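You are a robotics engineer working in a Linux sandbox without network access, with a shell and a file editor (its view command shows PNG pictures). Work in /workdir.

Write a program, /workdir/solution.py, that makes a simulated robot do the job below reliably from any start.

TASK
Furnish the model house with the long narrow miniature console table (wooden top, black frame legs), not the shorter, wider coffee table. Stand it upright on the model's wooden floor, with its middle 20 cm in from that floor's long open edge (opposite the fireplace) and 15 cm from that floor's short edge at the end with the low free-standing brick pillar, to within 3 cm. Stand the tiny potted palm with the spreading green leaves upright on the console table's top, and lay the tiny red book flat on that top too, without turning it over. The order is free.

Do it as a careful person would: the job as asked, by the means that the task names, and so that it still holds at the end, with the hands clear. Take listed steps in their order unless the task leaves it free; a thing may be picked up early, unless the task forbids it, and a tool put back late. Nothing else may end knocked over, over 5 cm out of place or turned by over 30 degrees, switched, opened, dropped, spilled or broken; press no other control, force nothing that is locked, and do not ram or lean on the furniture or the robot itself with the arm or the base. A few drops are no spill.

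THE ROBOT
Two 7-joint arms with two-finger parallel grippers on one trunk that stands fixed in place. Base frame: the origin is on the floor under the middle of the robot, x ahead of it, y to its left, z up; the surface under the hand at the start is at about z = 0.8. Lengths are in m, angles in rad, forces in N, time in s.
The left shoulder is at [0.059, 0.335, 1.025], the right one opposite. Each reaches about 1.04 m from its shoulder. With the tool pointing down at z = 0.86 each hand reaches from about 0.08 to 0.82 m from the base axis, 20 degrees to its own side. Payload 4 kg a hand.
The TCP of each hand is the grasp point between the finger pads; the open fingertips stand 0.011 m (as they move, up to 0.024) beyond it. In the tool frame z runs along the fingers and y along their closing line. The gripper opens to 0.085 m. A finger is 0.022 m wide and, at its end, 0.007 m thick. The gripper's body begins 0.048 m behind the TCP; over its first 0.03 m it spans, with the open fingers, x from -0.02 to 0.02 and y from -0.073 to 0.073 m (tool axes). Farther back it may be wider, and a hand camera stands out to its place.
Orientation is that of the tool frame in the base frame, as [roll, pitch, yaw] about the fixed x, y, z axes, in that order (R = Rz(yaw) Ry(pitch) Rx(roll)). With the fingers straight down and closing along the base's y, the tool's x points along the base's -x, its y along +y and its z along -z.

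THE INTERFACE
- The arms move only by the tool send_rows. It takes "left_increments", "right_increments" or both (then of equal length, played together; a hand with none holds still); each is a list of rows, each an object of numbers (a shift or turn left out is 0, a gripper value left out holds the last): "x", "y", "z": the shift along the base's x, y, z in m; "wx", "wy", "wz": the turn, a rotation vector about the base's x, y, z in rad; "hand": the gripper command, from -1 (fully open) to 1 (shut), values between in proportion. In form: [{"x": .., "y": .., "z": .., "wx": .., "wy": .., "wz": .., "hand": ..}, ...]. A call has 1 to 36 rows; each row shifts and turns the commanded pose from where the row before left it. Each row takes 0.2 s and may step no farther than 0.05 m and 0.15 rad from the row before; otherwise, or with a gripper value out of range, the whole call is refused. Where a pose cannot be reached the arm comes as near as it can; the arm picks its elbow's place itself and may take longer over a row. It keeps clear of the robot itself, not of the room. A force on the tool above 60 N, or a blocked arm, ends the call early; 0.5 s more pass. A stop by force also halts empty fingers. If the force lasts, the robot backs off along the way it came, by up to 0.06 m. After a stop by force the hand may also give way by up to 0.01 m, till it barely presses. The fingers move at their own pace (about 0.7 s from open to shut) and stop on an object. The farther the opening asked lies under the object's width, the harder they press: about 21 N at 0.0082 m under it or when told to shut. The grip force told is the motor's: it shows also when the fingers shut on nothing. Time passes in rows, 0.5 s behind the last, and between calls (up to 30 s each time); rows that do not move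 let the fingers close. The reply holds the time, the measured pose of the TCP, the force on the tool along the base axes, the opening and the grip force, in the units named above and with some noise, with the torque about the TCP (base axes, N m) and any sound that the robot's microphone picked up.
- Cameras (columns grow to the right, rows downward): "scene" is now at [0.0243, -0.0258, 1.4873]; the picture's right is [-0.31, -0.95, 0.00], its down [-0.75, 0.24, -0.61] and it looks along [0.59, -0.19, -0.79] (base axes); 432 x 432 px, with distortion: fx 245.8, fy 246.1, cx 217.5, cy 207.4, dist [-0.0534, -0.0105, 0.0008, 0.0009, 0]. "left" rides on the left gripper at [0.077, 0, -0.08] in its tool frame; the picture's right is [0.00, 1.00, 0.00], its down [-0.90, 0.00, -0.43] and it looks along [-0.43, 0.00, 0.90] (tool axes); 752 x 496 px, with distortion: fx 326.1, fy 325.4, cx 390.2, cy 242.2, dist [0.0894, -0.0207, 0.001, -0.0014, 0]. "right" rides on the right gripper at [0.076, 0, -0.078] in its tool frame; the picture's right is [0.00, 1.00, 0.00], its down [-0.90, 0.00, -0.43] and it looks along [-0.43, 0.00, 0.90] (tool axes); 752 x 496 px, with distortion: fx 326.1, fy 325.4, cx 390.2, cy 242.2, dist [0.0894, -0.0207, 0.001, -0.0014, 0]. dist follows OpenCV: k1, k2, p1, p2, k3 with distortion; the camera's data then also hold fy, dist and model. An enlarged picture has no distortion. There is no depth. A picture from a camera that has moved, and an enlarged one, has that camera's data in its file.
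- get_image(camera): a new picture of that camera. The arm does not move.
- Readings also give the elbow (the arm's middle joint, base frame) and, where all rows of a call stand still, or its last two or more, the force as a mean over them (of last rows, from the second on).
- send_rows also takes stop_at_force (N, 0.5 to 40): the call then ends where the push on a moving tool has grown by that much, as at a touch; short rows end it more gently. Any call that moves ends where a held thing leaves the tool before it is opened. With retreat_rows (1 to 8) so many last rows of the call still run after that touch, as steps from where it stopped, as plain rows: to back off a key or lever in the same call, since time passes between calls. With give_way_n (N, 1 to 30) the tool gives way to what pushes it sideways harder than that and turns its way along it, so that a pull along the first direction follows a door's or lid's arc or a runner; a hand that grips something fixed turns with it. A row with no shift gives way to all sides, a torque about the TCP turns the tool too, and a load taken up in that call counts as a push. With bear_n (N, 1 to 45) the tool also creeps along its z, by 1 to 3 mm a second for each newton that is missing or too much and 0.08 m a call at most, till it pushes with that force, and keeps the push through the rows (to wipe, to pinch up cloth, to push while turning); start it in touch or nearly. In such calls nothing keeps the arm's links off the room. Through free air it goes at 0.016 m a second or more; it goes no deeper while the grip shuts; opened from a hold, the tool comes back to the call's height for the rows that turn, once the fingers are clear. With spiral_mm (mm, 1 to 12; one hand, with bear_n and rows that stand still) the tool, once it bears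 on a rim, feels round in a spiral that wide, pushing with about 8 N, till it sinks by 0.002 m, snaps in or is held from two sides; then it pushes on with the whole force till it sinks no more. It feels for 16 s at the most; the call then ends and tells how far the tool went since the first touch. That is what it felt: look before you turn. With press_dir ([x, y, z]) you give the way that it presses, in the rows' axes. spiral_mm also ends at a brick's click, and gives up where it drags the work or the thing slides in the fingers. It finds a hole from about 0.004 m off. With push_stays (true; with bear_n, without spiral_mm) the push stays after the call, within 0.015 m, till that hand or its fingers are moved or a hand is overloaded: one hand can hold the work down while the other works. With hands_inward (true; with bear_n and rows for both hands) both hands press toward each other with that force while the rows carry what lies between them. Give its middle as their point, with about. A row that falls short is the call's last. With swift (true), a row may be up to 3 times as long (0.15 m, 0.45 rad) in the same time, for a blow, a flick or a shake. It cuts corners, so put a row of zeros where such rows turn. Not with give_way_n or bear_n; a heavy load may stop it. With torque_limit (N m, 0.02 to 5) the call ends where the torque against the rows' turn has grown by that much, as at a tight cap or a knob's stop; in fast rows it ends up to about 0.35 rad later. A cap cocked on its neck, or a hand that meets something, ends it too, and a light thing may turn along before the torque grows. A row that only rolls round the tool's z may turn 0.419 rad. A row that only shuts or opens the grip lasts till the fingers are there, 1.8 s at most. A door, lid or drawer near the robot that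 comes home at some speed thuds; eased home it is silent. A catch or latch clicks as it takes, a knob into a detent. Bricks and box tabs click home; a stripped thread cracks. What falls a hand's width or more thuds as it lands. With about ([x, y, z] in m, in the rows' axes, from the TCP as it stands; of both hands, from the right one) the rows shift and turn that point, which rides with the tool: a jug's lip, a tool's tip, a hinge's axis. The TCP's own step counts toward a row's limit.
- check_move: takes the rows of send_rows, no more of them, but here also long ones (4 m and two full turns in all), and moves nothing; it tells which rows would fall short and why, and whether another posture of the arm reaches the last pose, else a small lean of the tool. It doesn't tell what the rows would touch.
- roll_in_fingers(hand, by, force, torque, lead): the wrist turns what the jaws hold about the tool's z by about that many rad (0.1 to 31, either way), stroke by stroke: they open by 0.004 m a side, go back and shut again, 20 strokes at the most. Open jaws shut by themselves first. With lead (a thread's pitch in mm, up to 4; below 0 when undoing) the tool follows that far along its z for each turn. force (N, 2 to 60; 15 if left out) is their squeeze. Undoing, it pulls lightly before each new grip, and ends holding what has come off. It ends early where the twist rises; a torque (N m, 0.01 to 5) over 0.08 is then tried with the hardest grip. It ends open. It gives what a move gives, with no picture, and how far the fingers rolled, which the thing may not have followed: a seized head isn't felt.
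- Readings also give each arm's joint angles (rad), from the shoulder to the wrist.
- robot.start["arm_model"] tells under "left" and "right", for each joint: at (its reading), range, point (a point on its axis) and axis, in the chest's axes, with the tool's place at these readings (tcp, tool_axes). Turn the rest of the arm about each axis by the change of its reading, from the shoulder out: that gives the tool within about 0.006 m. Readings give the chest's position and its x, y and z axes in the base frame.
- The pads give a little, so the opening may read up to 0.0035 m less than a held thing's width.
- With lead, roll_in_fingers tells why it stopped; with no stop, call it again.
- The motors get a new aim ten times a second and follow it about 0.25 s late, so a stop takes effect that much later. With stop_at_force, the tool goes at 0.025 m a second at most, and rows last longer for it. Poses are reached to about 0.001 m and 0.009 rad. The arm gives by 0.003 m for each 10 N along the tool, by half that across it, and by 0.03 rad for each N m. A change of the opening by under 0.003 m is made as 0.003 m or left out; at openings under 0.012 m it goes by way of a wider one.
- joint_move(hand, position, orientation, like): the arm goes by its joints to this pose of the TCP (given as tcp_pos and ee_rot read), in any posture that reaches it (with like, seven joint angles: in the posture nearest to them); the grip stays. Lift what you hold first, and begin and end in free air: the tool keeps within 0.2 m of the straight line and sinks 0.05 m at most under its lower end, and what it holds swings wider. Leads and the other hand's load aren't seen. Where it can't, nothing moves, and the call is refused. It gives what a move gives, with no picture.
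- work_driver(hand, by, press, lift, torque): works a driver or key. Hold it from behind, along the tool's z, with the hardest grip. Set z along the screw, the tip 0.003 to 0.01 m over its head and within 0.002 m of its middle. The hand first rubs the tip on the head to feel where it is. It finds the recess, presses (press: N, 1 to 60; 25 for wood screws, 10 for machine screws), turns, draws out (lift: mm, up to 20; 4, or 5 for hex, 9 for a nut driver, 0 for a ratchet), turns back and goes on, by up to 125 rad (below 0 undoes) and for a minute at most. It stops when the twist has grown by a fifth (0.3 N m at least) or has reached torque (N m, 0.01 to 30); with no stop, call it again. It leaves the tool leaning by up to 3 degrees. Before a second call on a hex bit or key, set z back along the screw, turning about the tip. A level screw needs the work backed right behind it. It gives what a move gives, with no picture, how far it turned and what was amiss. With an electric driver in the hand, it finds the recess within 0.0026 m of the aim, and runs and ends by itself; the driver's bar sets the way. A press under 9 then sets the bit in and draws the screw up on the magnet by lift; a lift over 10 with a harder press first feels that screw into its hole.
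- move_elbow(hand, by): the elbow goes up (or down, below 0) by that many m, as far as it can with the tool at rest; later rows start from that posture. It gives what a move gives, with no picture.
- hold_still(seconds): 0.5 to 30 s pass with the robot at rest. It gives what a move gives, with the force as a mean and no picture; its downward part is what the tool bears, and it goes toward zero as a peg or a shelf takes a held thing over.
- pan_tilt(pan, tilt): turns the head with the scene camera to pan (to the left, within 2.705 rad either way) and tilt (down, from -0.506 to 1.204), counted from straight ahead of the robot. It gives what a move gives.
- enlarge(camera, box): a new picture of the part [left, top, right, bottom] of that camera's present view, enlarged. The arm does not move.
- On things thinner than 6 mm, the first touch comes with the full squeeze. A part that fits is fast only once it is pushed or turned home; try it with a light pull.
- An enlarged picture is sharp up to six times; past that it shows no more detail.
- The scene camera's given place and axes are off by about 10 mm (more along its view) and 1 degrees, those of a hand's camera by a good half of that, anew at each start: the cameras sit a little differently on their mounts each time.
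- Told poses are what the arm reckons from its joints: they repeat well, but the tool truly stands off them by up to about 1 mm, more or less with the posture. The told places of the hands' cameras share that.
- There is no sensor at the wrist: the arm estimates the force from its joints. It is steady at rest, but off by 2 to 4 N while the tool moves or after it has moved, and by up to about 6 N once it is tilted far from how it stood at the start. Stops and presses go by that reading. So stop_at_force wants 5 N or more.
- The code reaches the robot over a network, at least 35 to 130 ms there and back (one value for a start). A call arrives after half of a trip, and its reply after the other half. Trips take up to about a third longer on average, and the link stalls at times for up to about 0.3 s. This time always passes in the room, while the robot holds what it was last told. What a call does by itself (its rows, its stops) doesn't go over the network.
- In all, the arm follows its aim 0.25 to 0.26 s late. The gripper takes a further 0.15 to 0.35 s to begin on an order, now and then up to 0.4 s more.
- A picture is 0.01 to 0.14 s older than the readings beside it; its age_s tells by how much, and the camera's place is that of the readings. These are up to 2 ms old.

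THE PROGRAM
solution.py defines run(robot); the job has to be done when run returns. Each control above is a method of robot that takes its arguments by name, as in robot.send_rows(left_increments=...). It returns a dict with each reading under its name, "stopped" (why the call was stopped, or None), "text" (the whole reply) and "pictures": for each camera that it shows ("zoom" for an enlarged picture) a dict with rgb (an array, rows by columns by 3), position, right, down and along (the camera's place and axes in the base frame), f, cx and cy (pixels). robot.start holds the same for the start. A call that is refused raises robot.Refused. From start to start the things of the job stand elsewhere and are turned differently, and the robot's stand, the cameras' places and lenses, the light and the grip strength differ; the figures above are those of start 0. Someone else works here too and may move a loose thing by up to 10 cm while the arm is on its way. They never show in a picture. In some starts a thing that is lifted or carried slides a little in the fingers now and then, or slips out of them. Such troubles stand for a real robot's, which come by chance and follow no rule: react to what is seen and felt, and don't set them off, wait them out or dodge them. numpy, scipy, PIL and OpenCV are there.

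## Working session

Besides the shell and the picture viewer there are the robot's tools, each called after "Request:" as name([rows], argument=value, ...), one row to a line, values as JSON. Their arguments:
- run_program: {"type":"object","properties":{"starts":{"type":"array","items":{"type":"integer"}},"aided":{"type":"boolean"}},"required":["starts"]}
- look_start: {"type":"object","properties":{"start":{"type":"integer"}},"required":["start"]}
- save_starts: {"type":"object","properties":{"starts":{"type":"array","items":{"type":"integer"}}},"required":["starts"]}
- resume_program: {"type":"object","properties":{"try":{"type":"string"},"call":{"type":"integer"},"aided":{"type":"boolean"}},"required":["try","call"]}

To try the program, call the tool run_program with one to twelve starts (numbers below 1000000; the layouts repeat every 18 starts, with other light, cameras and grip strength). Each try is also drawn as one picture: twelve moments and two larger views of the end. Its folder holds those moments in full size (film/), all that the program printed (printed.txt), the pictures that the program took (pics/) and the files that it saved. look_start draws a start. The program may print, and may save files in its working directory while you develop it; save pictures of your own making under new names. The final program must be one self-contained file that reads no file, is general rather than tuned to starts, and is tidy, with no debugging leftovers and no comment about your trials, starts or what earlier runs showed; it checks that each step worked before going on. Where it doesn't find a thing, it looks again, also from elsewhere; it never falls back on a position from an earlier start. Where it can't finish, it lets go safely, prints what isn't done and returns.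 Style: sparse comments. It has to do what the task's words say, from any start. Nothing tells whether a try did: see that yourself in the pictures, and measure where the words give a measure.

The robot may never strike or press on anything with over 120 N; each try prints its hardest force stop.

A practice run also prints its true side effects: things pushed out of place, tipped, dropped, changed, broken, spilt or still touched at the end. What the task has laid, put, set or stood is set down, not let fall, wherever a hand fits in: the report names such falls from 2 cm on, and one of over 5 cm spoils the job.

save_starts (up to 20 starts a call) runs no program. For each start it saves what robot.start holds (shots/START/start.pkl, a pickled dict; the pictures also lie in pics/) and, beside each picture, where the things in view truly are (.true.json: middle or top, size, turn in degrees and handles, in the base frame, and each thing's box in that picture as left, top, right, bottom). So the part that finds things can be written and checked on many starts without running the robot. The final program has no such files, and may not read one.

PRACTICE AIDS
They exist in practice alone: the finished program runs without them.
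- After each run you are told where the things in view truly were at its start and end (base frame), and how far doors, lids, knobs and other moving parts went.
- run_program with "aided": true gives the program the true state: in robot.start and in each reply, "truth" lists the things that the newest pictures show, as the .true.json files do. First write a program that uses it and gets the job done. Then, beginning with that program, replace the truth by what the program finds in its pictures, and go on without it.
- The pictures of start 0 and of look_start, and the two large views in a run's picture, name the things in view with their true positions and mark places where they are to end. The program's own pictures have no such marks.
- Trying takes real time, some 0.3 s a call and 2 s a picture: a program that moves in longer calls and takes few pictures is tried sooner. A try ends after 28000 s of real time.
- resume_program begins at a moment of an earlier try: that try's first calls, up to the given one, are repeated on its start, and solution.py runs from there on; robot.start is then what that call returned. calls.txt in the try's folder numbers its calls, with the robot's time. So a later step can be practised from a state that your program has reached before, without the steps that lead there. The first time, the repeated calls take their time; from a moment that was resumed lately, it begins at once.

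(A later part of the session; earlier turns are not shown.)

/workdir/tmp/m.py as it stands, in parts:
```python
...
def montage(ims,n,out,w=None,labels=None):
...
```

Request:
run_program(starts=[18,19,21,22,23,25,27,30,31,32,34,35], aided=true)

```text
start 18: the program ran to its end; ended at 74 s after 50 calls; force stops 0; side effects: none; picture: runs/006_start18/film.png
truly, at the start (base frame, m): miniature console table middle [0.61, 0.0, 0.818], turned 92.0 degrees; model right room floor top [0.485, -0.15, 0.812], turned 90.0 degrees; miniature potted palm middle [0.549, 0.114, 0.811], turned -29.0 degrees; miniature console top top [0.61, 0.0, 0.837], turned 92.0 degrees; miniature book middle [0.461, 0.152, 0.802], turned -50.0 degrees; miniature grey sofa middle [0.507, -0.305, 0.832], turned 94.0 degrees; model house middle [0.5, -0.41, 1.006], turned 90.0 degrees; miniature log middle [0.363, -0.32, 0.844], turned 90.0 degrees; miniature log middle [0.362, -0.328, 0.847], turned 90.0 degrees; miniature log middle [0.361, -0.335, 0.844], turned 90.0 degrees; miniature log middle [0.361, -0.315, 0.834], turned 90.0 degrees; miniature log middle [0.363, -0.334, 0.835], turned 90.0 degrees; miniature log middle [0.364, -0.327, 0.834], turned 90.0 degrees; miniature log middle [0.362, -0.34, 0.834], turned 90.0 degrees; keep box lid middle [0.294, 0.2, 0.858], turned to -0.0 degrees (shut 0.0, open 105.0); resin armchair print middle [0.465, 0.311, 0.822], turned -180.0 degrees
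truly, at the end (base frame, m): miniature console table middle [0.61, 0.0, 0.818], turned 92.0 degrees; model right room floor top [0.485, -0.15, 0.812], turned 90.0 degrees; miniature potted palm middle [0.549, 0.114, 0.811], turned -29.0 degrees; miniature console top top [0.61, 0.0, 0.837], turned 92.0 degrees; miniature book middle [0.461, 0.152, 0.802], turned -50.0 degrees; miniature floor lamp middle [0.545, 0.15, 0.841], turned 90.0 degrees; miniature armchair middle [0.47, 0.095, 0.818], turned 170.0 degrees; floor veneer strip middle [0.43, 0.175, 0.801], turned -180.0 degrees; floor veneer strip middle [0.43, 0.207, 0.801], turned -178.0 degrees; miniature lamp switch middle [0.557, 0.148, 0.803], slid to 0.0 (shut 0.0, open 0.004); keep box lid middle [0.294, 0.2, 0.858], turned to -0.0 degrees (shut 0.0, open 105.0); miniature armchair middle [0.475, 0.015, 0.818], turned -175.0 degrees; soft dusting brush middle [0.575, 0.246, 0.805], turned 179.0 degrees; miniature coffee table middle [0.59, 0.065, 0.81], turned 87.0 degrees; resin armchair print middle [0.465, 0.311, 0.822], turned -180.0 degrees; miniature vase middle [0.615, 0.12, 0.808], turned 90.0 degrees
truly, parts that move: keep box lid turns from 0 (shut) to 105 (open) degrees: -0 at the start, -0 to -0 on the way, -0 at the end; miniature lamp switch slides from 0 (shut) to 4 (open) mm: 0 at the start, 0 to 0 on the way, 0 at the end
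[14.6, [0.4997, 0.15, 1.0797], [3.138, -0.246, 0.002], [0.2, 0.4, -0.4], 0.0853, 0.0, None] [0.731, 0.234, 0.36, 1.522, 0.009, 1.171, -0.394] [0.138, 0.2681, 1.4342]

start 19: the program ran to its end; ended at 72 s after 50 calls; force stops 0; side effects: none; picture: runs/006_start19/film.png
truly, at the start (base frame, m): miniature console table middle [0.625, 0.047, 0.818], turned 92.0 degrees; model right room floor top [0.485, -0.1, 0.812], turned 90.0 degrees; miniature potted palm middle [0.651, 0.094, 0.811], turned -167.0 degrees; miniature console top top [0.625, 0.047, 0.837], turned 92.0 degrees; miniature book middle [0.529, 0.161, 0.802], turned -22.0 degrees; miniature box tree middle [0.353, -0.263, 0.928], turned 90.0 degrees; miniature armchair middle [0.47, 0.145, 0.818], turned 170.0 degrees; keep box lid middle [0.294, 0.25, 0.858], turned to -0.0 degrees (shut 0.0, open 105.0); miniature floor lamp middle [0.545, 0.2, 0.841], turned 90.0 degrees; floor veneer strip middle [0.43, 0.225, 0.801], turned -180.0 degrees; miniature armchair middle [0.475, 0.065, 0.818], turned -175.0 degrees; floor veneer strip middle [0.43, 0.257, 0.801], turned -178.0 degrees; miniature grey sofa middle [0.506, -0.255, 0.832], turned 94.0 degrees; model house middle [0.5, -0.36, 1.006], turned 90.0 degrees; wooden keep box middle [0.29, 0.25, 0.827], turned 90.0 degrees; miniature rug middle [0.326, 0.088, 0.801], its own corners [[0.396, 0.033, 0.801], [0.397, 0.132, 0.801], [0.258, 0.14, 0.801], [0.257, 0.042, 0.801]], 100% lying open
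truly, at the end (base frame, m): miniature console table middle [0.625, 0.047, 0.818], turned 92.0 degrees; model right room floor top [0.485, -0.1, 0.812], turned 90.0 degrees; miniature potted palm middle [0.651, 0.094, 0.811], turned -167.0 degrees; miniature console top top [0.625, 0.047, 0.837], turned 92.0 degrees; miniature book middle [0.529, 0.161, 0.802], turned -22.0 degrees; miniature floor lamp middle [0.545, 0.2, 0.841], turned 90.0 degrees; miniature armchair middle [0.47, 0.145, 0.818], turned 170.0 degrees; miniature coffee table middle [0.59, 0.115, 0.81], turned 87.0 degrees; miniature lamp switch middle [0.558, 0.198, 0.803], slid to 0.0 (shut 0.0, open 0.004); miniature vase middle [0.615, 0.17, 0.808], turned 90.0 degrees; miniature armchair middle [0.475, 0.065, 0.818], turned -175.0 degrees; miniature fruit bowl middle [0.615, 0.205, 0.804], turned 90.0 degrees; floor veneer strip middle [0.43, 0.225, 0.801], turned -180.0 degrees; soft dusting brush middle [0.575, 0.296, 0.805], turned 179.0 degrees; miniature book middle [0.664, 0.187, 0.802], turned 100.0 degrees; floor veneer strip middle [0.43, 0.257, 0.801], turned -178.0 degrees
truly, parts that move: keep box lid turns from 0 (shut) to 105 (open) degrees: -0 at the start, -0 to -0 on the way, -0 at the end; miniature lamp switch slides from 0 (shut) to 4 (open) mm: 0 at the start, 0 to 0 on the way, 0 at the end
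[13.8, [0.4995, 0.1497, 1.0799], [-3.138, -0.251, -0.003], [-1.1, -1.3, -0.4], 0.0852, 0.1, None] [0.74, 0.23, 0.363, 1.527, 0.017, 1.168, -0.398] [0.1369, 0.2679, 1.4341]

start 21: the program ran to its end; ended at 78 s after 50 calls; force stops 0; side effects: none; picture: runs/006_start21/film.png
truly, at the start (base frame, m): miniature console table middle [0.61, 0.029, 0.818], turned 92.0 degrees; model right room floor top [0.485, -0.1, 0.812], turned 90.0 degrees; miniature potted palm middle [0.424, 0.078, 0.811], turned -79.0 degrees; miniature console top top [0.61, 0.029, 0.837], turned 92.0 degrees; miniature book middle [0.598, 0.068, 0.802], turned -146.0 degrees; miniature box tree middle [0.353, -0.263, 0.928], turned 90.0 degrees; miniature grey sofa middle [0.506, -0.255, 0.832], turned 94.0 degrees; model house middle [0.5, -0.36, 1.006], turned 90.0 degrees; keep box lid middle [0.294, 0.25, 0.858], turned to -0.0 degrees (shut 0.0, open 105.0); miniature armchair middle [0.47, 0.145, 0.818], turned 170.0 degrees; miniature floor lamp middle [0.545, 0.2, 0.841], turned 90.0 degrees; floor veneer strip middle [0.43, 0.225, 0.801], turned -180.0 degrees; floor veneer strip middle [0.43, 0.257, 0.801], turned -178.0 degrees; wooden keep box middle [0.29, 0.25, 0.827], turned 90.0 degrees; miniature armchair middle [0.475, 0.065, 0.818], turned -175.0 degrees; resin armchair print middle [0.465, 0.361, 0.822], turned -180.0 degrees
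truly, at the end (base frame, m): miniature console table middle [0.61, 0.029, 0.818], turned 92.0 degrees; model right room floor top [0.485, -0.1, 0.812], turned 90.0 degrees; miniature potted palm middle [0.424, 0.078, 0.811], turned -79.0 degrees; miniature console top top [0.61, 0.029, 0.837], turned 92.0 degrees; miniature book middle [0.598, 0.068, 0.802], turned -146.0 degrees; miniature coffee table middle [0.59, 0.115, 0.81], turned 87.0 degrees; miniature vase middle [0.615, 0.17, 0.808], turned 90.0 degrees; miniature armchair middle [0.475, 0.065, 0.818], turned -175.0 degrees; miniature floor lamp middle [0.545, 0.2, 0.841], turned 90.0 degrees; miniature cushion middle [0.718, 0.042, 0.804], turned 102.0 degrees; miniature cushion middle [0.712, 0.134, 0.804], turned 125.0 degrees; miniature armchair middle [0.47, 0.145, 0.818], turned 170.0 degrees; miniature lamp switch middle [0.558, 0.198, 0.803], slid to 0.0 (shut 0.0, open 0.004); miniature fruit bowl middle [0.615, 0.205, 0.804], turned 90.0 degrees; miniature book middle [0.664, 0.187, 0.802], turned 100.0 degrees; miniature cushion middle [0.746, 0.076, 0.804], turned 58.0 degrees
truly, parts that move: keep box lid turns from 0 (shut) to 105 (open) degrees: -0 at the start, -0 to -0 on the way, -0 at the end; miniature lamp switch slides from 0 (shut) to 4 (open) mm: 0 at the start, 0 to 0 on the way, 0 at the end
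[14.7, [0.5003, 0.1497, 1.08], [-3.142, -0.251, -0.004], [-1.0, -0.7, -2.7], 0.0851, 0.0, None] [0.702, 0.23, 0.318, 1.525, 0.028, 1.166, -0.407] [0.1379, 0.271, 1.434]

start 22: the program ran to its end; ended at 73 s after 50 calls; force stops 0; side effects: none; picture: runs/006_start22/film.png
truly, at the start (base frame, m): miniature console table middle [0.56, 0.0, 0.818], turned 92.0 degrees; model right room floor top [0.435, -0.15, 0.812], turned 90.0 degrees; miniature potted palm middle [0.453, 0.194, 0.811], turned -157.0 degrees; miniature console top top [0.56, 0.0, 0.837], turned 92.0 degrees; miniature book middle [0.499, 0.293, 0.802], turned 137.0 degrees; resin armchair print middle [0.415, 0.311, 0.822], turned -180.0 degrees; soft dusting brush middle [0.525, 0.246, 0.805], turned 179.0 degrees; steel drip tray middle [0.415, 0.346, 0.806], turned 90.0 degrees; miniature floor lamp middle [0.495, 0.15, 0.841], turned 90.0 degrees; resin footstool print middle [0.415, 0.386, 0.815], turned -180.0 degrees; miniature grey sofa middle [0.456, -0.305, 0.832], turned 94.0 degrees; floor veneer strip middle [0.38, 0.207, 0.801], turned -178.0 degrees; plywood floor panel middle [0.535, 0.39, 0.804], turned 91.0 degrees; floor veneer strip middle [0.38, 0.175, 0.801], turned -180.0 degrees; miniature lamp switch middle [0.508, 0.148, 0.803], slid to 0.0 (shut 0.0, open 0.004); curing box door middle [0.39, 0.546, 0.952], turned to 0.0 degrees (shut 0.0, open 115.0)
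truly, at the end (base frame, m): miniature console table middle [0.56, 0.0, 0.818], turned 92.0 degrees; model right room floor top [0.435, -0.15, 0.812], turned 90.0 degrees; miniature potted palm middle [0.453, 0.194, 0.811], turned -157.0 degrees; miniature console top top [0.56, 0.0, 0.837], turned 92.0 degrees; miniature book middle [0.499, 0.293, 0.802], turned 137.0 degrees; soft dusting brush middle [0.525, 0.246, 0.805], turned 179.0 degrees; resin armchair print middle [0.415, 0.311, 0.822], turned -180.0 degrees; steel drip tray middle [0.415, 0.346, 0.806], turned 90.0 degrees; plywood floor panel middle [0.535, 0.39, 0.804], turned 91.0 degrees; miniature floor lamp middle [0.495, 0.15, 0.841], turned 90.0 degrees; resin footstool print middle [0.415, 0.386, 0.815], turned -180.0 degrees; floor veneer strip middle [0.38, 0.207, 0.801], turned -178.0 degrees; miniature fruit bowl middle [0.565, 0.155, 0.804], turned 90.0 degrees; grey paint pot lid middle [0.505, 0.5, 0.853], turned 90.0 degrees; miniature log middle [0.659, 0.238, 0.807], turned 90.0 degrees; white brick panel middle [0.655, 0.36, 0.805], turned 92.0 degrees
truly, parts that move: miniature lamp switch slides from 0 (shut) to 4 (open) mm: 0 at the start, 0 to 0 on the way, 0 at the end; curing box door turns from 0 (shut) to 115 (open) degrees: 0 at the start, 0 to 0 on the way, 0 at the end; keep box lid turns from 0 (shut) to 105 (open) degrees: -0 at the start, -0 to -0 on the way, -0 at the end
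[14.6, [0.4997, 0.1502, 1.08], [-3.14, -0.249, -0.002], [0.0, -0.9, 0.3], 0.0852, 0.1, None] [0.735, 0.23, 0.358, 1.525, 0.016, 1.168, -0.396] [0.1371, 0.2679, 1.4341]

start 23: the program ran to its end; ended at 72 s after 50 calls; force stops 0; side effects: none; picture: runs/006_start23/film.png
truly, at the start (base frame, m): miniature console table middle [0.579, 0.095, 0.818], turned 92.0 degrees; model right room floor top [0.435, -0.05, 0.812], turned 90.0 degrees; miniature potted palm middle [0.504, 0.303, 0.811], turned 149.0 degrees; miniature console top top [0.579, 0.095, 0.837], turned 92.0 degrees; miniature book middle [0.593, 0.305, 0.802], turned 45.0 degrees; miniature box tree middle [0.303, -0.213, 0.928], turned 90.0 degrees; resin armchair print middle [0.415, 0.411, 0.822], turned -180.0 degrees; soft dusting brush middle [0.525, 0.346, 0.805], turned 179.0 degrees; resin footstool print middle [0.415, 0.486, 0.815], turned -180.0 degrees; steel drip tray middle [0.415, 0.446, 0.806], turned 90.0 degrees; curing box door middle [0.389, 0.646, 0.952], turned to 0.0 degrees (shut 0.0, open 115.0); plywood floor panel middle [0.535, 0.49, 0.804], turned 91.0 degrees; miniature floor lamp middle [0.495, 0.25, 0.841], turned 90.0 degrees; grey paint pot lid middle [0.505, 0.6, 0.853], turned 90.0 degrees; miniature armchair middle [0.425, 0.115, 0.818], turned -175.0 degrees; floor veneer strip middle [0.38, 0.307, 0.801], turned -178.0 degrees
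truly, at the end (base frame, m): miniature console table middle [0.579, 0.095, 0.818], turned 92.0 degrees; model right room floor top [0.435, -0.05, 0.812], turned 90.0 degrees; miniature potted palm middle [0.504, 0.303, 0.811], turned 149.0 degrees; miniature console top top [0.579, 0.095, 0.837], turned 92.0 degrees; miniature book middle [0.593, 0.305, 0.802], turned 45.0 degrees; miniature book middle [0.62, 0.264, 0.802], turned 125.0 degrees; miniature fruit bowl middle [0.565, 0.255, 0.804], turned 90.0 degrees; miniature floor lamp middle [0.495, 0.25, 0.841], turned 90.0 degrees; miniature log middle [0.662, 0.302, 0.807], turned 90.0 degrees; miniature log middle [0.659, 0.338, 0.807], turned 90.0 degrees; miniature log middle [0.668, 0.322, 0.807], turned 90.0 degrees; log dish middle [0.665, 0.315, 0.807], turned 90.0 degrees; miniature log middle [0.671, 0.29, 0.807], turned 90.0 degrees; miniature book middle [0.614, 0.237, 0.802], turned 100.0 degrees; miniature vase middle [0.565, 0.22, 0.808], turned 90.0 degrees; soft dusting brush middle [0.525, 0.346, 0.805], turned 179.0 degrees
truly, parts that move: curing box door turns from 0 (shut) to 115 (open) degrees: 0 at the start, 0 to 0 on the way, 0 at the end; miniature lamp switch slides from 0 (shut) to 4 (open) mm: 0 at the start, 0 to 0 on the way, 0 at the end
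[13.3, [0.5004, 0.1503, 1.0794], [3.141, -0.248, 0.004], [-0.5, 2.7, -0.7], 0.0853, 0.0, None] [0.703, 0.232, 0.319, 1.524, 0.026, 1.168, -0.408] [0.1391, 0.2708, 1.4341]

start 25: the program ran to its end; ended at 70 s after 50 calls; force stops 0; side effects: none; picture: runs/006_start25/film.png
truly, at the start (base frame, m): miniature console table middle [0.629, 0.084, 0.818], turned 92.0 degrees; model right room floor top [0.485, -0.05, 0.812], turned 90.0 degrees; miniature potted palm middle [0.536, 0.212, 0.811], turned -107.0 degrees; miniature console top top [0.629, 0.084, 0.837], turned 92.0 degrees; miniature book middle [0.591, 0.121, 0.802], turned 39.0 degrees; miniature grey sofa middle [0.506, -0.205, 0.832], turned 94.0 degrees; model house middle [0.5, -0.31, 1.006], turned 90.0 degrees; miniature floor lamp middle [0.545, 0.25, 0.841], turned 90.0 degrees; miniature armchair middle [0.47, 0.195, 0.818], turned 170.0 degrees; keep box lid middle [0.294, 0.3, 0.858], turned to -0.0 degrees (shut 0.0, open 105.0); floor veneer strip middle [0.43, 0.275, 0.801], turned -180.0 degrees; floor veneer strip middle [0.43, 0.307, 0.801], turned -178.0 degrees; resin armchair print middle [0.465, 0.411, 0.822], turned -180.0 degrees; soft dusting brush middle [0.575, 0.346, 0.805], turned 179.0 degrees; miniature armchair middle [0.475, 0.115, 0.818], turned -175.0 degrees; miniature coffee table middle [0.59, 0.165, 0.81], turned 87.0 degrees
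truly, at the end (base frame, m): miniature console table middle [0.629, 0.084, 0.818], turned 92.0 degrees; model right room floor top [0.485, -0.05, 0.812], turned 90.0 degrees; miniature potted palm middle [0.536, 0.212, 0.811], turned -107.0 degrees; miniature console top top [0.629, 0.084, 0.837], turned 92.0 degrees; miniature book middle [0.591, 0.121, 0.802], turned 39.0 degrees; miniature coffee table middle [0.59, 0.165, 0.81], turned 87.0 degrees; miniature vase middle [0.615, 0.22, 0.808], turned 90.0 degrees; miniature armchair middle [0.475, 0.115, 0.818], turned -175.0 degrees; miniature floor lamp middle [0.545, 0.25, 0.841], turned 90.0 degrees; miniature armchair middle [0.47, 0.195, 0.818], turned 170.0 degrees; miniature cushion middle [0.718, 0.092, 0.804], turned 102.0 degrees; miniature lamp switch middle [0.558, 0.248, 0.803], slid to 0.0 (shut 0.0, open 0.004); miniature fruit bowl middle [0.615, 0.255, 0.804], turned 90.0 degrees; miniature cushion middle [0.712, 0.184, 0.804], turned 125.0 degrees; miniature book middle [0.664, 0.237, 0.802], turned 100.0 degrees; miniature cushion middle [0.746, 0.126, 0.804], turned 58.0 degrees
truly, parts that move: keep box lid turns from 0 (shut) to 105 (open) degrees: -0 at the start, -0 to -0 on the way, -0 at the end; miniature lamp switch slides from 0 (shut) to 4 (open) mm: 0 at the start, 0 to 0 on the way, 0 at the end
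[14.3, [0.5003, 0.1499, 1.0797], [-3.136, -0.248, -0.002], [-0.5, -0.9, 0.0], 0.0851, 0.0, None] [0.733, 0.236, 0.358, 1.52, 0.017, 1.173, -0.398] [0.138, 0.2668, 1.433]

start 27: the program ran to its end; ended at 74 s after 50 calls; force stops 0; side effects: none; picture: runs/006_start27/film.png
truly, at the start (base frame, m): miniature console table middle [0.56, 0.05, 0.818], turned 92.0 degrees; model right room floor top [0.435, -0.1, 0.812], turned 90.0 degrees; miniature potted palm middle [0.49, 0.254, 0.811], turned -70.0 degrees; miniature console top top [0.56, 0.05, 0.837], turned 92.0 degrees; miniature book middle [0.647, 0.189, 0.802], turned -86.0 degrees; miniature floor lamp middle [0.495, 0.2, 0.841], turned 90.0 degrees; resin armchair print middle [0.415, 0.361, 0.822], turned -180.0 degrees; soft dusting brush middle [0.525, 0.296, 0.805], turned 179.0 degrees; floor veneer strip middle [0.38, 0.257, 0.801], turned -178.0 degrees; floor veneer strip middle [0.38, 0.225, 0.801], turned -180.0 degrees; miniature armchair middle [0.425, 0.065, 0.818], turned -175.0 degrees; steel drip tray middle [0.415, 0.396, 0.806], turned 90.0 degrees; miniature armchair middle [0.42, 0.145, 0.818], turned 170.0 degrees; resin footstool print middle [0.415, 0.436, 0.815], turned -180.0 degrees; miniature grey sofa middle [0.456, -0.255, 0.832], turned 94.0 degrees; miniature fruit bowl middle [0.565, 0.205, 0.804], turned 90.0 degrees
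truly, at the end (base frame, m): miniature console table middle [0.56, 0.05, 0.818], turned 92.0 degrees; model right room floor top [0.435, -0.1, 0.812], turned 90.0 degrees; miniature potted palm middle [0.49, 0.254, 0.811], turned -70.0 degrees; miniature console top top [0.56, 0.05, 0.837], turned 92.0 degrees; miniature book middle [0.647, 0.189, 0.802], turned -86.0 degrees; miniature book middle [0.614, 0.187, 0.802], turned 100.0 degrees; miniature book middle [0.62, 0.214, 0.802], turned 125.0 degrees; miniature log middle [0.671, 0.24, 0.807], turned 90.0 degrees; miniature cushion middle [0.69, 0.175, 0.804], turned 94.0 degrees; miniature log middle [0.662, 0.252, 0.807], turned 90.0 degrees; miniature cushion middle [0.662, 0.134, 0.804], turned 125.0 degrees; miniature vase middle [0.565, 0.17, 0.808], turned 90.0 degrees; log dish middle [0.665, 0.265, 0.807], turned 90.0 degrees; miniature log middle [0.668, 0.271, 0.807], turned 90.0 degrees; miniature fruit bowl middle [0.565, 0.205, 0.804], turned 90.0 degrees; miniature log middle [0.659, 0.288, 0.807], turned 90.0 degrees
truly, parts that move: keep box lid turns from 0 (shut) to 105 (open) degrees: -0 at the start, -0 to -0 on the way, -0 at the end; miniature lamp switch slides from 0 (shut) to 4 (open) mm: 0 at the start, 0 to 0 on the way, 0 at the end
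[14.4, [0.5, 0.15, 1.0802], [-3.138, -0.249, 0.0], [0.2, -1.5, -0.3], 0.0852, 0.0, None] [0.717, 0.232, 0.337, 1.522, 0.024, 1.169, -0.407] [0.138, 0.269, 1.434]

start 30: the program ran to its end; ended at 78 s after 50 calls; force stops 0; side effects: none; picture: runs/006_start30/film.png
truly, at the start (base frame, m): miniature console table middle [0.557, 0.085, 0.818], turned 92.0 degrees; model right room floor top [0.435, -0.05, 0.812], turned 90.0 degrees; miniature potted palm middle [0.706, 0.18, 0.811], turned -168.0 degrees; miniature console top top [0.557, 0.085, 0.837], turned 92.0 degrees; miniature book middle [0.394, 0.253, 0.802], turned -104.0 degrees; miniature floor lamp middle [0.495, 0.25, 0.841], turned 90.0 degrees; miniature armchair middle [0.42, 0.195, 0.818], turned 170.0 degrees; soft dusting brush middle [0.525, 0.346, 0.805], turned 179.0 degrees; floor veneer strip middle [0.38, 0.275, 0.801], turned -180.0 degrees; floor veneer strip middle [0.38, 0.307, 0.801], turned -178.0 degrees; miniature fruit bowl middle [0.565, 0.255, 0.804], turned 90.0 degrees; resin armchair print middle [0.415, 0.411, 0.822], turned -180.0 degrees; miniature vase middle [0.565, 0.22, 0.808], turned 90.0 degrees; miniature coffee table middle [0.54, 0.165, 0.81], turned 87.0 degrees; miniature grey sofa middle [0.456, -0.205, 0.832], turned 94.0 degrees; miniature armchair middle [0.425, 0.115, 0.818], turned -175.0 degrees
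truly, at the end (base frame, m): miniature console table middle [0.557, 0.085, 0.818], turned 92.0 degrees; model right room floor top [0.435, -0.05, 0.812], turned 90.0 degrees; miniature potted palm middle [0.706, 0.18, 0.811], turned -168.0 degrees; miniature console top top [0.557, 0.085, 0.837], turned 92.0 degrees; miniature book middle [0.394, 0.253, 0.802], turned -104.0 degrees; miniature armchair middle [0.42, 0.195, 0.818], turned 170.0 degrees; miniature floor lamp middle [0.495, 0.25, 0.841], turned 90.0 degrees; floor veneer strip middle [0.38, 0.275, 0.801], turned -180.0 degrees; floor veneer strip middle [0.38, 0.307, 0.801], turned -178.0 degrees; keep box lid middle [0.244, 0.3, 0.858], turned to -0.0 degrees (shut 0.0, open 105.0); miniature armchair middle [0.425, 0.115, 0.818], turned -175.0 degrees; resin armchair print middle [0.415, 0.411, 0.822], turned -180.0 degrees; soft dusting brush middle [0.525, 0.346, 0.805], turned 179.0 degrees; wooden keep box middle [0.24, 0.3, 0.827], turned 90.0 degrees; miniature coffee table middle [0.54, 0.165, 0.81], turned 87.0 degrees; miniature rug middle [0.276, 0.138, 0.801], its own corners [[0.346, 0.083, 0.801], [0.347, 0.182, 0.801], [0.208, 0.19, 0.801], [0.207, 0.092, 0.801]], 100% lying open
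truly, parts that move: miniature lamp switch slides from 0 (shut) to 4 (open) mm: 0 at the start, 0 to 0 on the way, 0 at the end; keep box lid turns from 0 (shut) to 105 (open) degrees: -0 at the start, -0 to -0 on the way, -0 at the end
[13.7, [0.5002, 0.15, 1.0804], [3.14, -0.248, -0.004], [0.8, 1.9, 1.4], 0.0853, 0.2, None] [0.728, 0.232, 0.354, 1.522, 0.014, 1.169, -0.393] [0.1379, 0.268, 1.434]

start 31: the program crashed; ended at 49 s after 29 calls; force stops 0; side effects: none; picture: runs/006_start31/film.png
truly, at the start (base frame, m): miniature console table middle [0.588, 0.039, 0.818], turned 92.0 degrees; model right room floor top [0.485, -0.1, 0.812], turned 90.0 degrees; miniature console top top [0.588, 0.039, 0.837], turned 92.0 degrees; miniature book middle [0.585, 0.22, 0.802], turned 97.0 degrees; miniature box tree middle [0.353, -0.263, 0.928], turned 90.0 degrees; miniature floor lamp middle [0.545, 0.2, 0.841], turned 90.0 degrees; miniature grey sofa middle [0.507, -0.255, 0.832], turned 94.0 degrees; miniature armchair middle [0.47, 0.145, 0.818], turned 170.0 degrees; floor veneer strip middle [0.43, 0.257, 0.801], turned -178.0 degrees; floor veneer strip middle [0.43, 0.225, 0.801], turned -180.0 degrees; soft dusting brush middle [0.575, 0.296, 0.805], turned 179.0 degrees; resin armchair print middle [0.465, 0.361, 0.822], turned -180.0 degrees; model house middle [0.5, -0.36, 1.006], turned 90.0 degrees; keep box lid middle [0.294, 0.25, 0.858], turned to -0.0 degrees (shut 0.0, open 105.0); miniature fruit bowl middle [0.615, 0.205, 0.804], turned 90.0 degrees; miniature coffee table middle [0.59, 0.115, 0.81], turned 87.0 degrees
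truly, at the end (base frame, m): miniature console table middle [0.588, 0.039, 0.818], turned 92.0 degrees; model right room floor top [0.485, -0.1, 0.812], turned 90.0 degrees; miniature potted palm middle [0.7, 0.093, 0.811], turned 161.0 degrees; miniature console top top [0.588, 0.039, 0.837], turned 92.0 degrees; miniature coffee table middle [0.59, 0.115, 0.81], turned 87.0 degrees; miniature floor lamp middle [0.545, 0.2, 0.841], turned 90.0 degrees; miniature vase middle [0.615, 0.17, 0.808], turned 90.0 degrees; miniature armchair middle [0.475, 0.065, 0.818], turned -175.0 degrees; miniature armchair middle [0.47, 0.145, 0.818], turned 170.0 degrees; miniature lamp switch middle [0.557, 0.198, 0.803], slid to 0.0 (shut 0.0, open 0.004); miniature fruit bowl middle [0.615, 0.205, 0.804], turned 90.0 degrees; miniature book middle [0.664, 0.187, 0.802], turned 100.0 degrees; miniature cushion middle [0.712, 0.134, 0.804], turned 125.0 degrees; miniature cushion middle [0.718, 0.042, 0.804], turned 102.0 degrees; miniature cushion middle [0.746, 0.076, 0.804], turned 58.0 degrees; miniature book middle [0.67, 0.214, 0.802], turned 125.0 degrees
truly, parts that move: keep box lid turns from 0 (shut) to 105 (open) degrees: -0 at the start, -0 to -0 on the way, -0 at the end; miniature lamp switch slides from 0 (shut) to 4 (open) mm: 0 at the start, 0 to 0 on the way, 0 at the end
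[14.7, [0.4998, 0.1498, 1.08], [-3.14, -0.248, -0.001], [-1.3, 0.5, -0.6], 0.0853, 0.1, None] [0.717, 0.232, 0.337, 1.522, 0.024, 1.171, -0.405] [0.1379, 0.269, 1.4341]
Traceback (most recent call last):
  File "solution.py", line 69, in run
    c=T0[n]['centre']
      ~~^^^
KeyError: 'miniature potted palm'

start 32: the program ran to its end; ended at 73 s after 50 calls; force stops 0; side effects: none; picture: runs/006_start32/film.png
truly, at the start (base frame, m): miniature console table middle [0.595, -0.02, 0.818], turned 92.0 degrees; model right room floor top [0.485, -0.15, 0.812], turned 90.0 degrees; miniature potted palm middle [0.699, 0.128, 0.811], turned 124.0 degrees; miniature console top top [0.595, -0.02, 0.837], turned 92.0 degrees; miniature book middle [0.557, 0.019, 0.802], turned -38.0 degrees; miniature box tree middle [0.353, -0.313, 0.928], turned 90.0 degrees; model house middle [0.5, -0.41, 1.006], turned 90.0 degrees; keep box lid middle [0.294, 0.2, 0.858], turned to -0.0 degrees (shut 0.0, open 105.0); miniature grey sofa middle [0.507, -0.305, 0.832], turned 94.0 degrees; miniature armchair middle [0.47, 0.095, 0.818], turned 170.0 degrees; miniature log middle [0.362, -0.328, 0.847], turned 90.0 degrees; miniature log middle [0.363, -0.32, 0.844], turned 90.0 degrees; miniature floor lamp middle [0.545, 0.15, 0.841], turned 90.0 degrees; floor veneer strip middle [0.43, 0.175, 0.801], turned -180.0 degrees; floor veneer strip middle [0.43, 0.207, 0.801], turned -178.0 degrees; miniature log middle [0.363, -0.334, 0.835], turned 90.0 degrees
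truly, at the end (base frame, m): miniature console table middle [0.595, -0.02, 0.818], turned 92.0 degrees; model right room floor top [0.485, -0.15, 0.812], turned 90.0 degrees; miniature potted palm middle [0.699, 0.128, 0.811], turned 124.0 degrees; miniature console top top [0.595, -0.02, 0.837], turned 92.0 degrees; miniature book middle [0.557, 0.019, 0.802], turned -38.0 degrees; miniature coffee table middle [0.59, 0.065, 0.81], turned 87.0 degrees; miniature armchair middle [0.475, 0.015, 0.818], turned -175.0 degrees; miniature floor lamp middle [0.545, 0.15, 0.841], turned 90.0 degrees; miniature armchair middle [0.47, 0.095, 0.818], turned 170.0 degrees; miniature vase middle [0.615, 0.12, 0.808], turned 90.0 degrees; miniature lamp switch middle [0.557, 0.148, 0.803], slid to 0.0 (shut 0.0, open 0.004); miniature fruit bowl middle [0.615, 0.155, 0.804], turned 90.0 degrees; miniature book middle [0.664, 0.137, 0.802], turned 100.0 degrees; miniature cushion middle [0.718, -0.008, 0.804], turned 102.0 degrees; miniature cushion middle [0.712, 0.084, 0.804], turned 125.0 degrees; miniature book middle [0.67, 0.164, 0.802], turned 125.0 degrees
truly, parts that move: keep box lid turns from 0 (shut) to 105 (open) degrees: -0 at the start, -0 to -0 on the way, -0 at the end; miniature lamp switch slides from 0 (shut) to 4 (open) mm: 0 at the start, 0 to 0 on the way, 0 at the end
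[13.4, [0.4997, 0.15, 1.0799], [-3.138, -0.248, -0.005], [0.5, -0.7, -0.4], 0.0853, 0.0, None] [0.733, 0.234, 0.358, 1.522, 0.016, 1.173, -0.394] [0.1381, 0.268, 1.434]

start 34: the program ran to its end; ended at 74 s after 50 calls; force stops 0; side effects: none; picture: runs/006_start34/film.png
truly, at the start (base frame, m): miniature console table middle [0.541, 0.248, 0.818], turned 92.0 degrees; model right room floor top [0.435, -0.1, 0.812], turned 90.0 degrees; miniature potted palm middle [0.619, 0.059, 0.811], turned 58.0 degrees; miniature console top top [0.541, 0.248, 0.837], turned 92.0 degrees; miniature book middle [0.617, 0.023, 0.802], turned -91.0 degrees; resin armchair print middle [0.415, 0.361, 0.822], turned -180.0 degrees; soft dusting brush middle [0.525, 0.296, 0.805], turned 179.0 degrees; miniature floor lamp middle [0.495, 0.2, 0.841], turned 90.0 degrees; steel drip tray middle [0.415, 0.396, 0.806], turned 90.0 degrees; resin footstool print middle [0.415, 0.436, 0.815], turned -180.0 degrees; floor veneer strip middle [0.38, 0.257, 0.801], turned -178.0 degrees; plywood floor panel middle [0.535, 0.44, 0.804], turned 91.0 degrees; miniature fruit bowl middle [0.565, 0.205, 0.804], turned 90.0 degrees; floor veneer strip middle [0.38, 0.225, 0.801], turned -180.0 degrees; miniature vase middle [0.565, 0.17, 0.808], turned 90.0 degrees; miniature armchair middle [0.42, 0.145, 0.818], turned 170.0 degrees
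truly, at the end (base frame, m): miniature console table middle [0.541, 0.248, 0.818], turned 92.0 degrees; model right room floor top [0.435, -0.1, 0.812], turned 90.0 degrees; miniature potted palm middle [0.619, 0.059, 0.811], turned 58.0 degrees; miniature console top top [0.541, 0.248, 0.837], turned 92.0 degrees; miniature book middle [0.617, 0.023, 0.802], turned -91.0 degrees; miniature cushion middle [0.668, 0.042, 0.804], turned 102.0 degrees; miniature coffee table middle [0.54, 0.115, 0.81], turned 87.0 degrees; miniature cushion middle [0.696, 0.076, 0.804], turned 58.0 degrees; miniature cushion middle [0.662, 0.134, 0.804], turned 125.0 degrees; miniature vase middle [0.565, 0.17, 0.808], turned 90.0 degrees; miniature book middle [0.614, 0.187, 0.802], turned 100.0 degrees; miniature cushion middle [0.69, 0.175, 0.804], turned 94.0 degrees; miniature armchair middle [0.425, 0.065, 0.818], turned -175.0 degrees; miniature fruit bowl middle [0.565, 0.205, 0.804], turned 90.0 degrees; miniature floor lamp middle [0.495, 0.2, 0.841], turned 90.0 degrees; miniature lamp switch middle [0.508, 0.198, 0.803], slid to 0.0 (shut 0.0, open 0.004)
truly, parts that move: miniature lamp switch slides from 0 (shut) to 4 (open) mm: 0 at the start, 0 to 0 on the way, 0 at the end
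[14.1, [0.5, 0.1497, 1.08], [-3.14, -0.251, -0.002], [-0.7, -1.3, 0.6], 0.0852, 0.1, None] [0.74, 0.232, 0.365, 1.525, 0.017, 1.168, -0.398] [0.137, 0.2678, 1.4341]

start 35: the program ran to its end; ended at 75 s after 50 calls; force stops 0; side effects: none; picture: runs/006_start35/film.png
truly, at the start (base frame, m): miniature console table middle [0.625, -0.02, 0.818], turned 92.0 degrees; model right room floor top [0.485, -0.15, 0.812], turned 90.0 degrees; miniature potted palm middle [0.54, 0.012, 0.811], turned 179.0 degrees; miniature console top top [0.625, -0.02, 0.837], turned 92.0 degrees; miniature book middle [0.645, 0.146, 0.802], turned -13.0 degrees; miniature floor lamp middle [0.545, 0.15, 0.841], turned 90.0 degrees; resin armchair print middle [0.465, 0.311, 0.822], turned -180.0 degrees; miniature box tree middle [0.353, -0.313, 0.928], turned 90.0 degrees; soft dusting brush middle [0.575, 0.246, 0.805], turned 179.0 degrees; floor veneer strip middle [0.43, 0.207, 0.801], turned -178.0 degrees; floor veneer strip middle [0.43, 0.175, 0.801], turned -180.0 degrees; steel drip tray middle [0.465, 0.346, 0.806], turned 90.0 degrees; miniature armchair middle [0.47, 0.095, 0.818], turned 170.0 degrees; keep box lid middle [0.294, 0.2, 0.858], turned to -0.0 degrees (shut 0.0, open 105.0); resin footstool print middle [0.465, 0.386, 0.815], turned -180.0 degrees; miniature fruit bowl middle [0.615, 0.155, 0.804], turned 90.0 degrees
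truly, at the end (base frame, m): miniature console table middle [0.625, -0.02, 0.818], turned 92.0 degrees; miniature console top top [0.625, -0.02, 0.837], turned 92.0 degrees; miniature book middle [0.645, 0.146, 0.802], turned -13.0 degrees; miniature vase middle [0.615, 0.12, 0.808], turned 90.0 degrees; miniature floor lamp middle [0.545, 0.15, 0.841], turned 90.0 degrees; miniature fruit bowl middle [0.615, 0.155, 0.804], turned 90.0 degrees; miniature book middle [0.664, 0.137, 0.802], turned 100.0 degrees; miniature book middle [0.67, 0.164, 0.802], turned 125.0 degrees; miniature coffee table middle [0.59, 0.065, 0.81], turned 87.0 degrees; miniature log middle [0.721, 0.19, 0.807], turned 90.0 degrees; miniature log middle [0.712, 0.202, 0.807], turned 90.0 degrees; miniature cushion middle [0.712, 0.084, 0.804], turned 125.0 degrees; miniature lamp switch middle [0.558, 0.148, 0.803], slid to 0.0 (shut 0.0, open 0.004); miniature cushion middle [0.74, 0.125, 0.804], turned 94.0 degrees; log dish middle [0.715, 0.215, 0.807], turned 90.0 degrees; miniature log middle [0.718, 0.221, 0.807], turned 90.0 degrees
truly, parts that move: keep box lid turns from 0 (shut) to 105 (open) degrees: -0 at the start, -0 to -0 on the way, -0 at the end; miniature lamp switch slides from 0 (shut) to 4 (open) mm: 0 at the start, 0 to 0 on the way, 0 at the end
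[14.3, [0.4999, 0.1501, 1.0802], [-3.138, -0.246, -0.001], [-0.9, -2.0, -0.7], 0.085, 0.1, None] [0.712, 0.234, 0.33, 1.52, 0.026, 1.175, -0.405] [0.1387, 0.2689, 1.434]
```

```bash
cd /workdir; mkdir -p data; for d in runs/005_start20 runs/006_start*; do n=${d##*start}; [ -f $d/log.pkl ] && cp $d/log.pkl data/$n.pkl; done; ls data; cat > tmp/vis.py <<'E'
import itertools, cv2, numpy as np
from scipy import ndimage, optimize
from scipy.spatial.transform import Rotation
BENCH=0.8
class View:
    def __init__(self, picture, mount=np.zeros(6)):
        self.rgb = np.ascontiguousarray(picture["rgb"])
        self.told = np.array(picture["position"], float), np.column_stack([picture[k] for k in ("right", "down", "along")])
        self.K = np.array([[picture["f"], 0, picture["cx"]], [0, picture.get("fy", picture["f"]), picture["cy"]], [0, 0, 1.0]])
        self.dist = np.array(picture.get("dist", np.zeros(5)), float)
        self.remount(mount)
    def remount(self, mount):
        origin, axes = self.told
        self.origin = origin + axes @ mount[:3]
        self.axes = axes @ Rotation.from_rotvec(mount[3:]).as_matrix()
    def project(self, points):
        local = (np.asarray(points) - self.origin) @ self.axes
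        depth = np.maximum(local[..., 2], 1e-3)
        x, y = local[..., 0] / depth, local[..., 1] / depth
        k1, k2, p1, p2, k3 = self.dist
        r2 = np.minimum(x * x + y * y, 2.5)
        gain = 1 + r2 * (k1 + r2 * (k2 + r2 * k3))
        u = x * gain + 2 * p1 * x * y + p2 * (r2 + 2 * x * x)
        v = y * gain + 2 * p2 * x * y + p1 * (r2 + 2 * y * y)
        return np.stack([u * self.K[0, 0] + self.K[0, 2], v * self.K[1, 1] + self.K[1, 2]], -1)
    def local_rays(self, pixels):
        flat = cv2.undistortPoints(np.asarray(pixels, float).reshape(-1, 1, 2), self.K, self.dist)[:, 0]
        rays = np.column_stack([flat, np.ones(len(flat))])
        return rays / np.linalg.norm(rays, axis=1, keepdims=True)
    def on_plane(self, pixels, z):
        rays = self.local_rays(pixels) @ self.axes.T
        return self.origin + rays * ((z - self.origin[2]) / rays[:, 2:])
def meet(o1, d1, o2, d2):
    n = np.cross(d1, d2); nn = np.maximum((n * n).sum(-1), 1e-9); base = o2 - o1
    s = (np.cross(base, d2) * n).sum(-1) / nn
    return o1 + d1 * s[:, None], (base * n).sum(-1) / np.sqrt(nn)
def calibrate(views, verbose=False, prior=True):
    sift = cv2.SIFT_create(1500, contrastThreshold=0.015)
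    feats = []
    for v in views:
        mask = np.full(v.rgb.shape[:2], 255, np.uint8); mask[290:] = 0; mask[290:460,290:500]=255
        keys, desc = sift.detectAndCompute(cv2.cvtColor(v.rgb, cv2.COLOR_RGB2GRAY), mask)
        feats.append((v.local_rays(np.array([k.pt for k in keys])-0.25), desc))
    pairs = []
    for i, j in itertools.combinations(range(len(views)), 2):
        for a, b in cv2.BFMatcher().knnMatch(feats[i][1], feats[j][1], k=2):
            if a.distance < 0.8 * b.distance: pairs.append((i, j, *feats[i][0][a.queryIdx], *feats[j][0][a.trainIdx]))
    pairs = np.array(pairs)
    def solve(mount, pairs):
        for v in views: v.remount(mount)
        O = np.array([v.origin for v in views]); A = np.array([v.axes for v in views])
        i, j = pairs[:, 0].astype(int), pairs[:, 1].astype(int)
        return meet(O[i], np.einsum("nab,nb->na", A[i], pairs[:, 2:5]), O[j], np.einsum("nab,nb->na", A[j], pairs[:, 5:]))
    P, gap = solve(np.zeros(6), pairs)
    pairs = pairs[(abs(gap) < 0.025) & (P[:, 2] > BENCH - 0.05) & (P[:, 2] < BENCH + 0.2)]
    mount = np.zeros(6); spread = np.array([.005] * 3 + [.01] * 3)
    for scale in (0.003, 0.001, 0.0004):
        mount = optimize.least_squares(lambda m: np.r_[solve(m, pairs)[1] / scale, m / spread], mount, loss="cauchy", x_scale=spread).x
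    P, gap = solve(mount, pairs)
    good = abs(gap) < 0.001
    z = P[good, 2]
    h,e=np.histogram(z,np.arange(.78,.83,.001))
    if verbose: print(len(pairs), good.sum(), 'med gap %.2f' % (np.median(abs(gap[good])) * 1e3), (mount*1e3).round(1), 'z10,25,50', np.percentile(z,[10,25,50]).round(4)); 
    return mount,P[good]
E
cat > tmp/d.py <<'E'
import sys,pickle,glob,time; sys.path.insert(0,'tmp')
from vis import *
M={}
for f in sorted(glob.glob('data/*.pkl')):
    L=pickle.load(open(f,'rb')); print(f); t=time.time()
    V=[View(l[2]) for l in L if l[0] in('global','house')]
    m,P=calibrate(V,True)
    V=[View(l[2]) for l in L if l[1]=='left' and 'zoom' not in l[0]]
    m2,P=calibrate(V,True); M[f]=(m,m2)
pickle.dump(M,open('tmp/mounts.pkl','wb'))
E
time python3 tmp/d.py
```

```text
18.pkl
19.pkl
20.pkl
21.pkl
22.pkl
23.pkl
25.pkl
27.pkl
30.pkl
32.pkl
34.pkl
35.pkl
data/18.pkl
1328 775 med gap 0.29 [-0.1 -0.8 -4.8 -8.5 -8.2  4.6] z10,25,50 [0.7989 0.8002 0.8023]
8140 4754 med gap 0.30 [-0.8 -0.2 -5.5 -7.5 -6.3  4.8] z10,25,50 [0.799  0.8006 0.803 ]
data/19.pkl
1004 534 med gap 0.33 [-1.4 -1.7  5.7  4.9  7.5  0.4] z10,25,50 [0.7988 0.8004 0.8021]
6734 3331 med gap 0.32 [-1.7 -2.4  6.7  4.1  8.1 -0.2] z10,25,50 [0.7972 0.7995 0.8023]
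data/20.pkl
1290 742 med gap 0.35 [ 1.6 11.3  4.4  7.7  6.   2.2] z10,25,50 [0.7983 0.8001 0.802 ]
7150 4124 med gap 0.31 [ 2.1 11.4  4.5  8.2  4.8  3.4] z10,25,50 [0.7988 0.8003 0.8023]
data/21.pkl
1478 753 med gap 0.34 [ -2.1  -0.7  -4.6  -7.2   7.6 -15. ] z10,25,50 [0.8004 0.8018 0.8036]
8197 4506 med gap 0.34 [ -2.2  -1.7  -3.   -8.7   7.7 -15.5] z10,25,50 [0.7991 0.8006 0.8026]
data/22.pkl
1537 890 med gap 0.31 [-1.4 -1.7 12.4  8.3 -8.7 -7.4] z10,25,50 [0.7992 0.8012 0.8048]
6892 3806 med gap 0.34 [-1.6 -2.2 12.9  7.5 -8.2 -7.8] z10,25,50 [0.799  0.8009 0.8052]
data/23.pkl
1255 652 med gap 0.33 [-7.1  5.8 12.2 -3.9 14.7  6.7] z10,25,50 [0.7988 0.8002 0.8021]
6065 3358 med gap 0.30 [-7.6  5.7 11.7 -4.6 16.   6.7] z10,25,50 [0.7993 0.8007 0.8037]
data/25.pkl
1418 826 med gap 0.33 [ 1.8  0.5 -8.3 -2.9 -9.6 15.1] z10,25,50 [0.7986 0.7998 0.8015]
8487 4906 med gap 0.33 [ 0.7  0.2 -7.2 -3.  -7.4 13.5] z10,25,50 [0.7984 0.7997 0.8022]
data/27.pkl
1292 617 med gap 0.42 [  2.3   2.2   2.3 -16.    0.5  -9.4] z10,25,50 [0.7971 0.7996 0.8013]
5681 2684 med gap 0.40 [  2.    2.5   2.5 -15.3   0.7 -10.1] z10,25,50 [0.7976 0.8    0.8027]
data/30.pkl
1308 741 med gap 0.34 [ 0.5  2.5  8.9 -0.3 -8.   1.9] z10,25,50 [0.7988 0.8    0.8018]
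5743 3160 med gap 0.32 [ 0.   2.3  8.6 -0.7 -6.8  1.4] z10,25,50 [0.7983 0.7997 0.8015]
data/32.pkl
1589 901 med gap 0.37 [ 1.7 -0.4  5.7  2.  -6.3  1.5] z10,25,50 [0.7976 0.7991 0.8006]
8098 4525 med gap 0.36 [ 1.2 -0.9  5.6  1.2 -5.2  1.8] z10,25,50 [0.7977 0.7993 0.8016]
data/34.pkl
1557 853 med gap 0.32 [-0.8 -7.8 -6.2  8.6  0.3  1.3] z10,25,50 [0.7984 0.7998 0.8016]
7352 3996 med gap 0.32 [-0.2 -8.6 -5.8  7.3 -1.5  0.5] z10,25,50 [0.7974 0.7991 0.8017]
data/35.pkl
1536 891 med gap 0.30 [ 3.6 -1.8  4.5  5.3 -7.2 -2. ] z10,25,50 [0.7977 0.799  0.801 ]
7703 4428 med gap 0.35 [ 2.7 -2.4  4.2  3.8 -5.1 -1.9] z10,25,50 [0.7982 0.7995 0.8016]
real	0m32.810s
user	0m51.480s
sys	0m2.877s
```

```bash
cd /workdir; cat > tmp/e.py <<'E'
import sys,pickle,glob,time; sys.path.insert(0,'tmp')
from vis import *; from m import montage
ims=[];lab=[]
for k,f in enumerate(sorted(glob.glob('data/*.pkl'))):
    L=pickle.load(open(f,'rb'))
    l=[l for l in L if l[0]=='miniature console table'][k%4]
    ims.append(l[2]['rgb'][:340,100:680,::-1]);lab.append(f)
montage(ims,3,'tmp/v.png',500,lab)
E
python3 tmp/e.py
```

```text
(no output)
```

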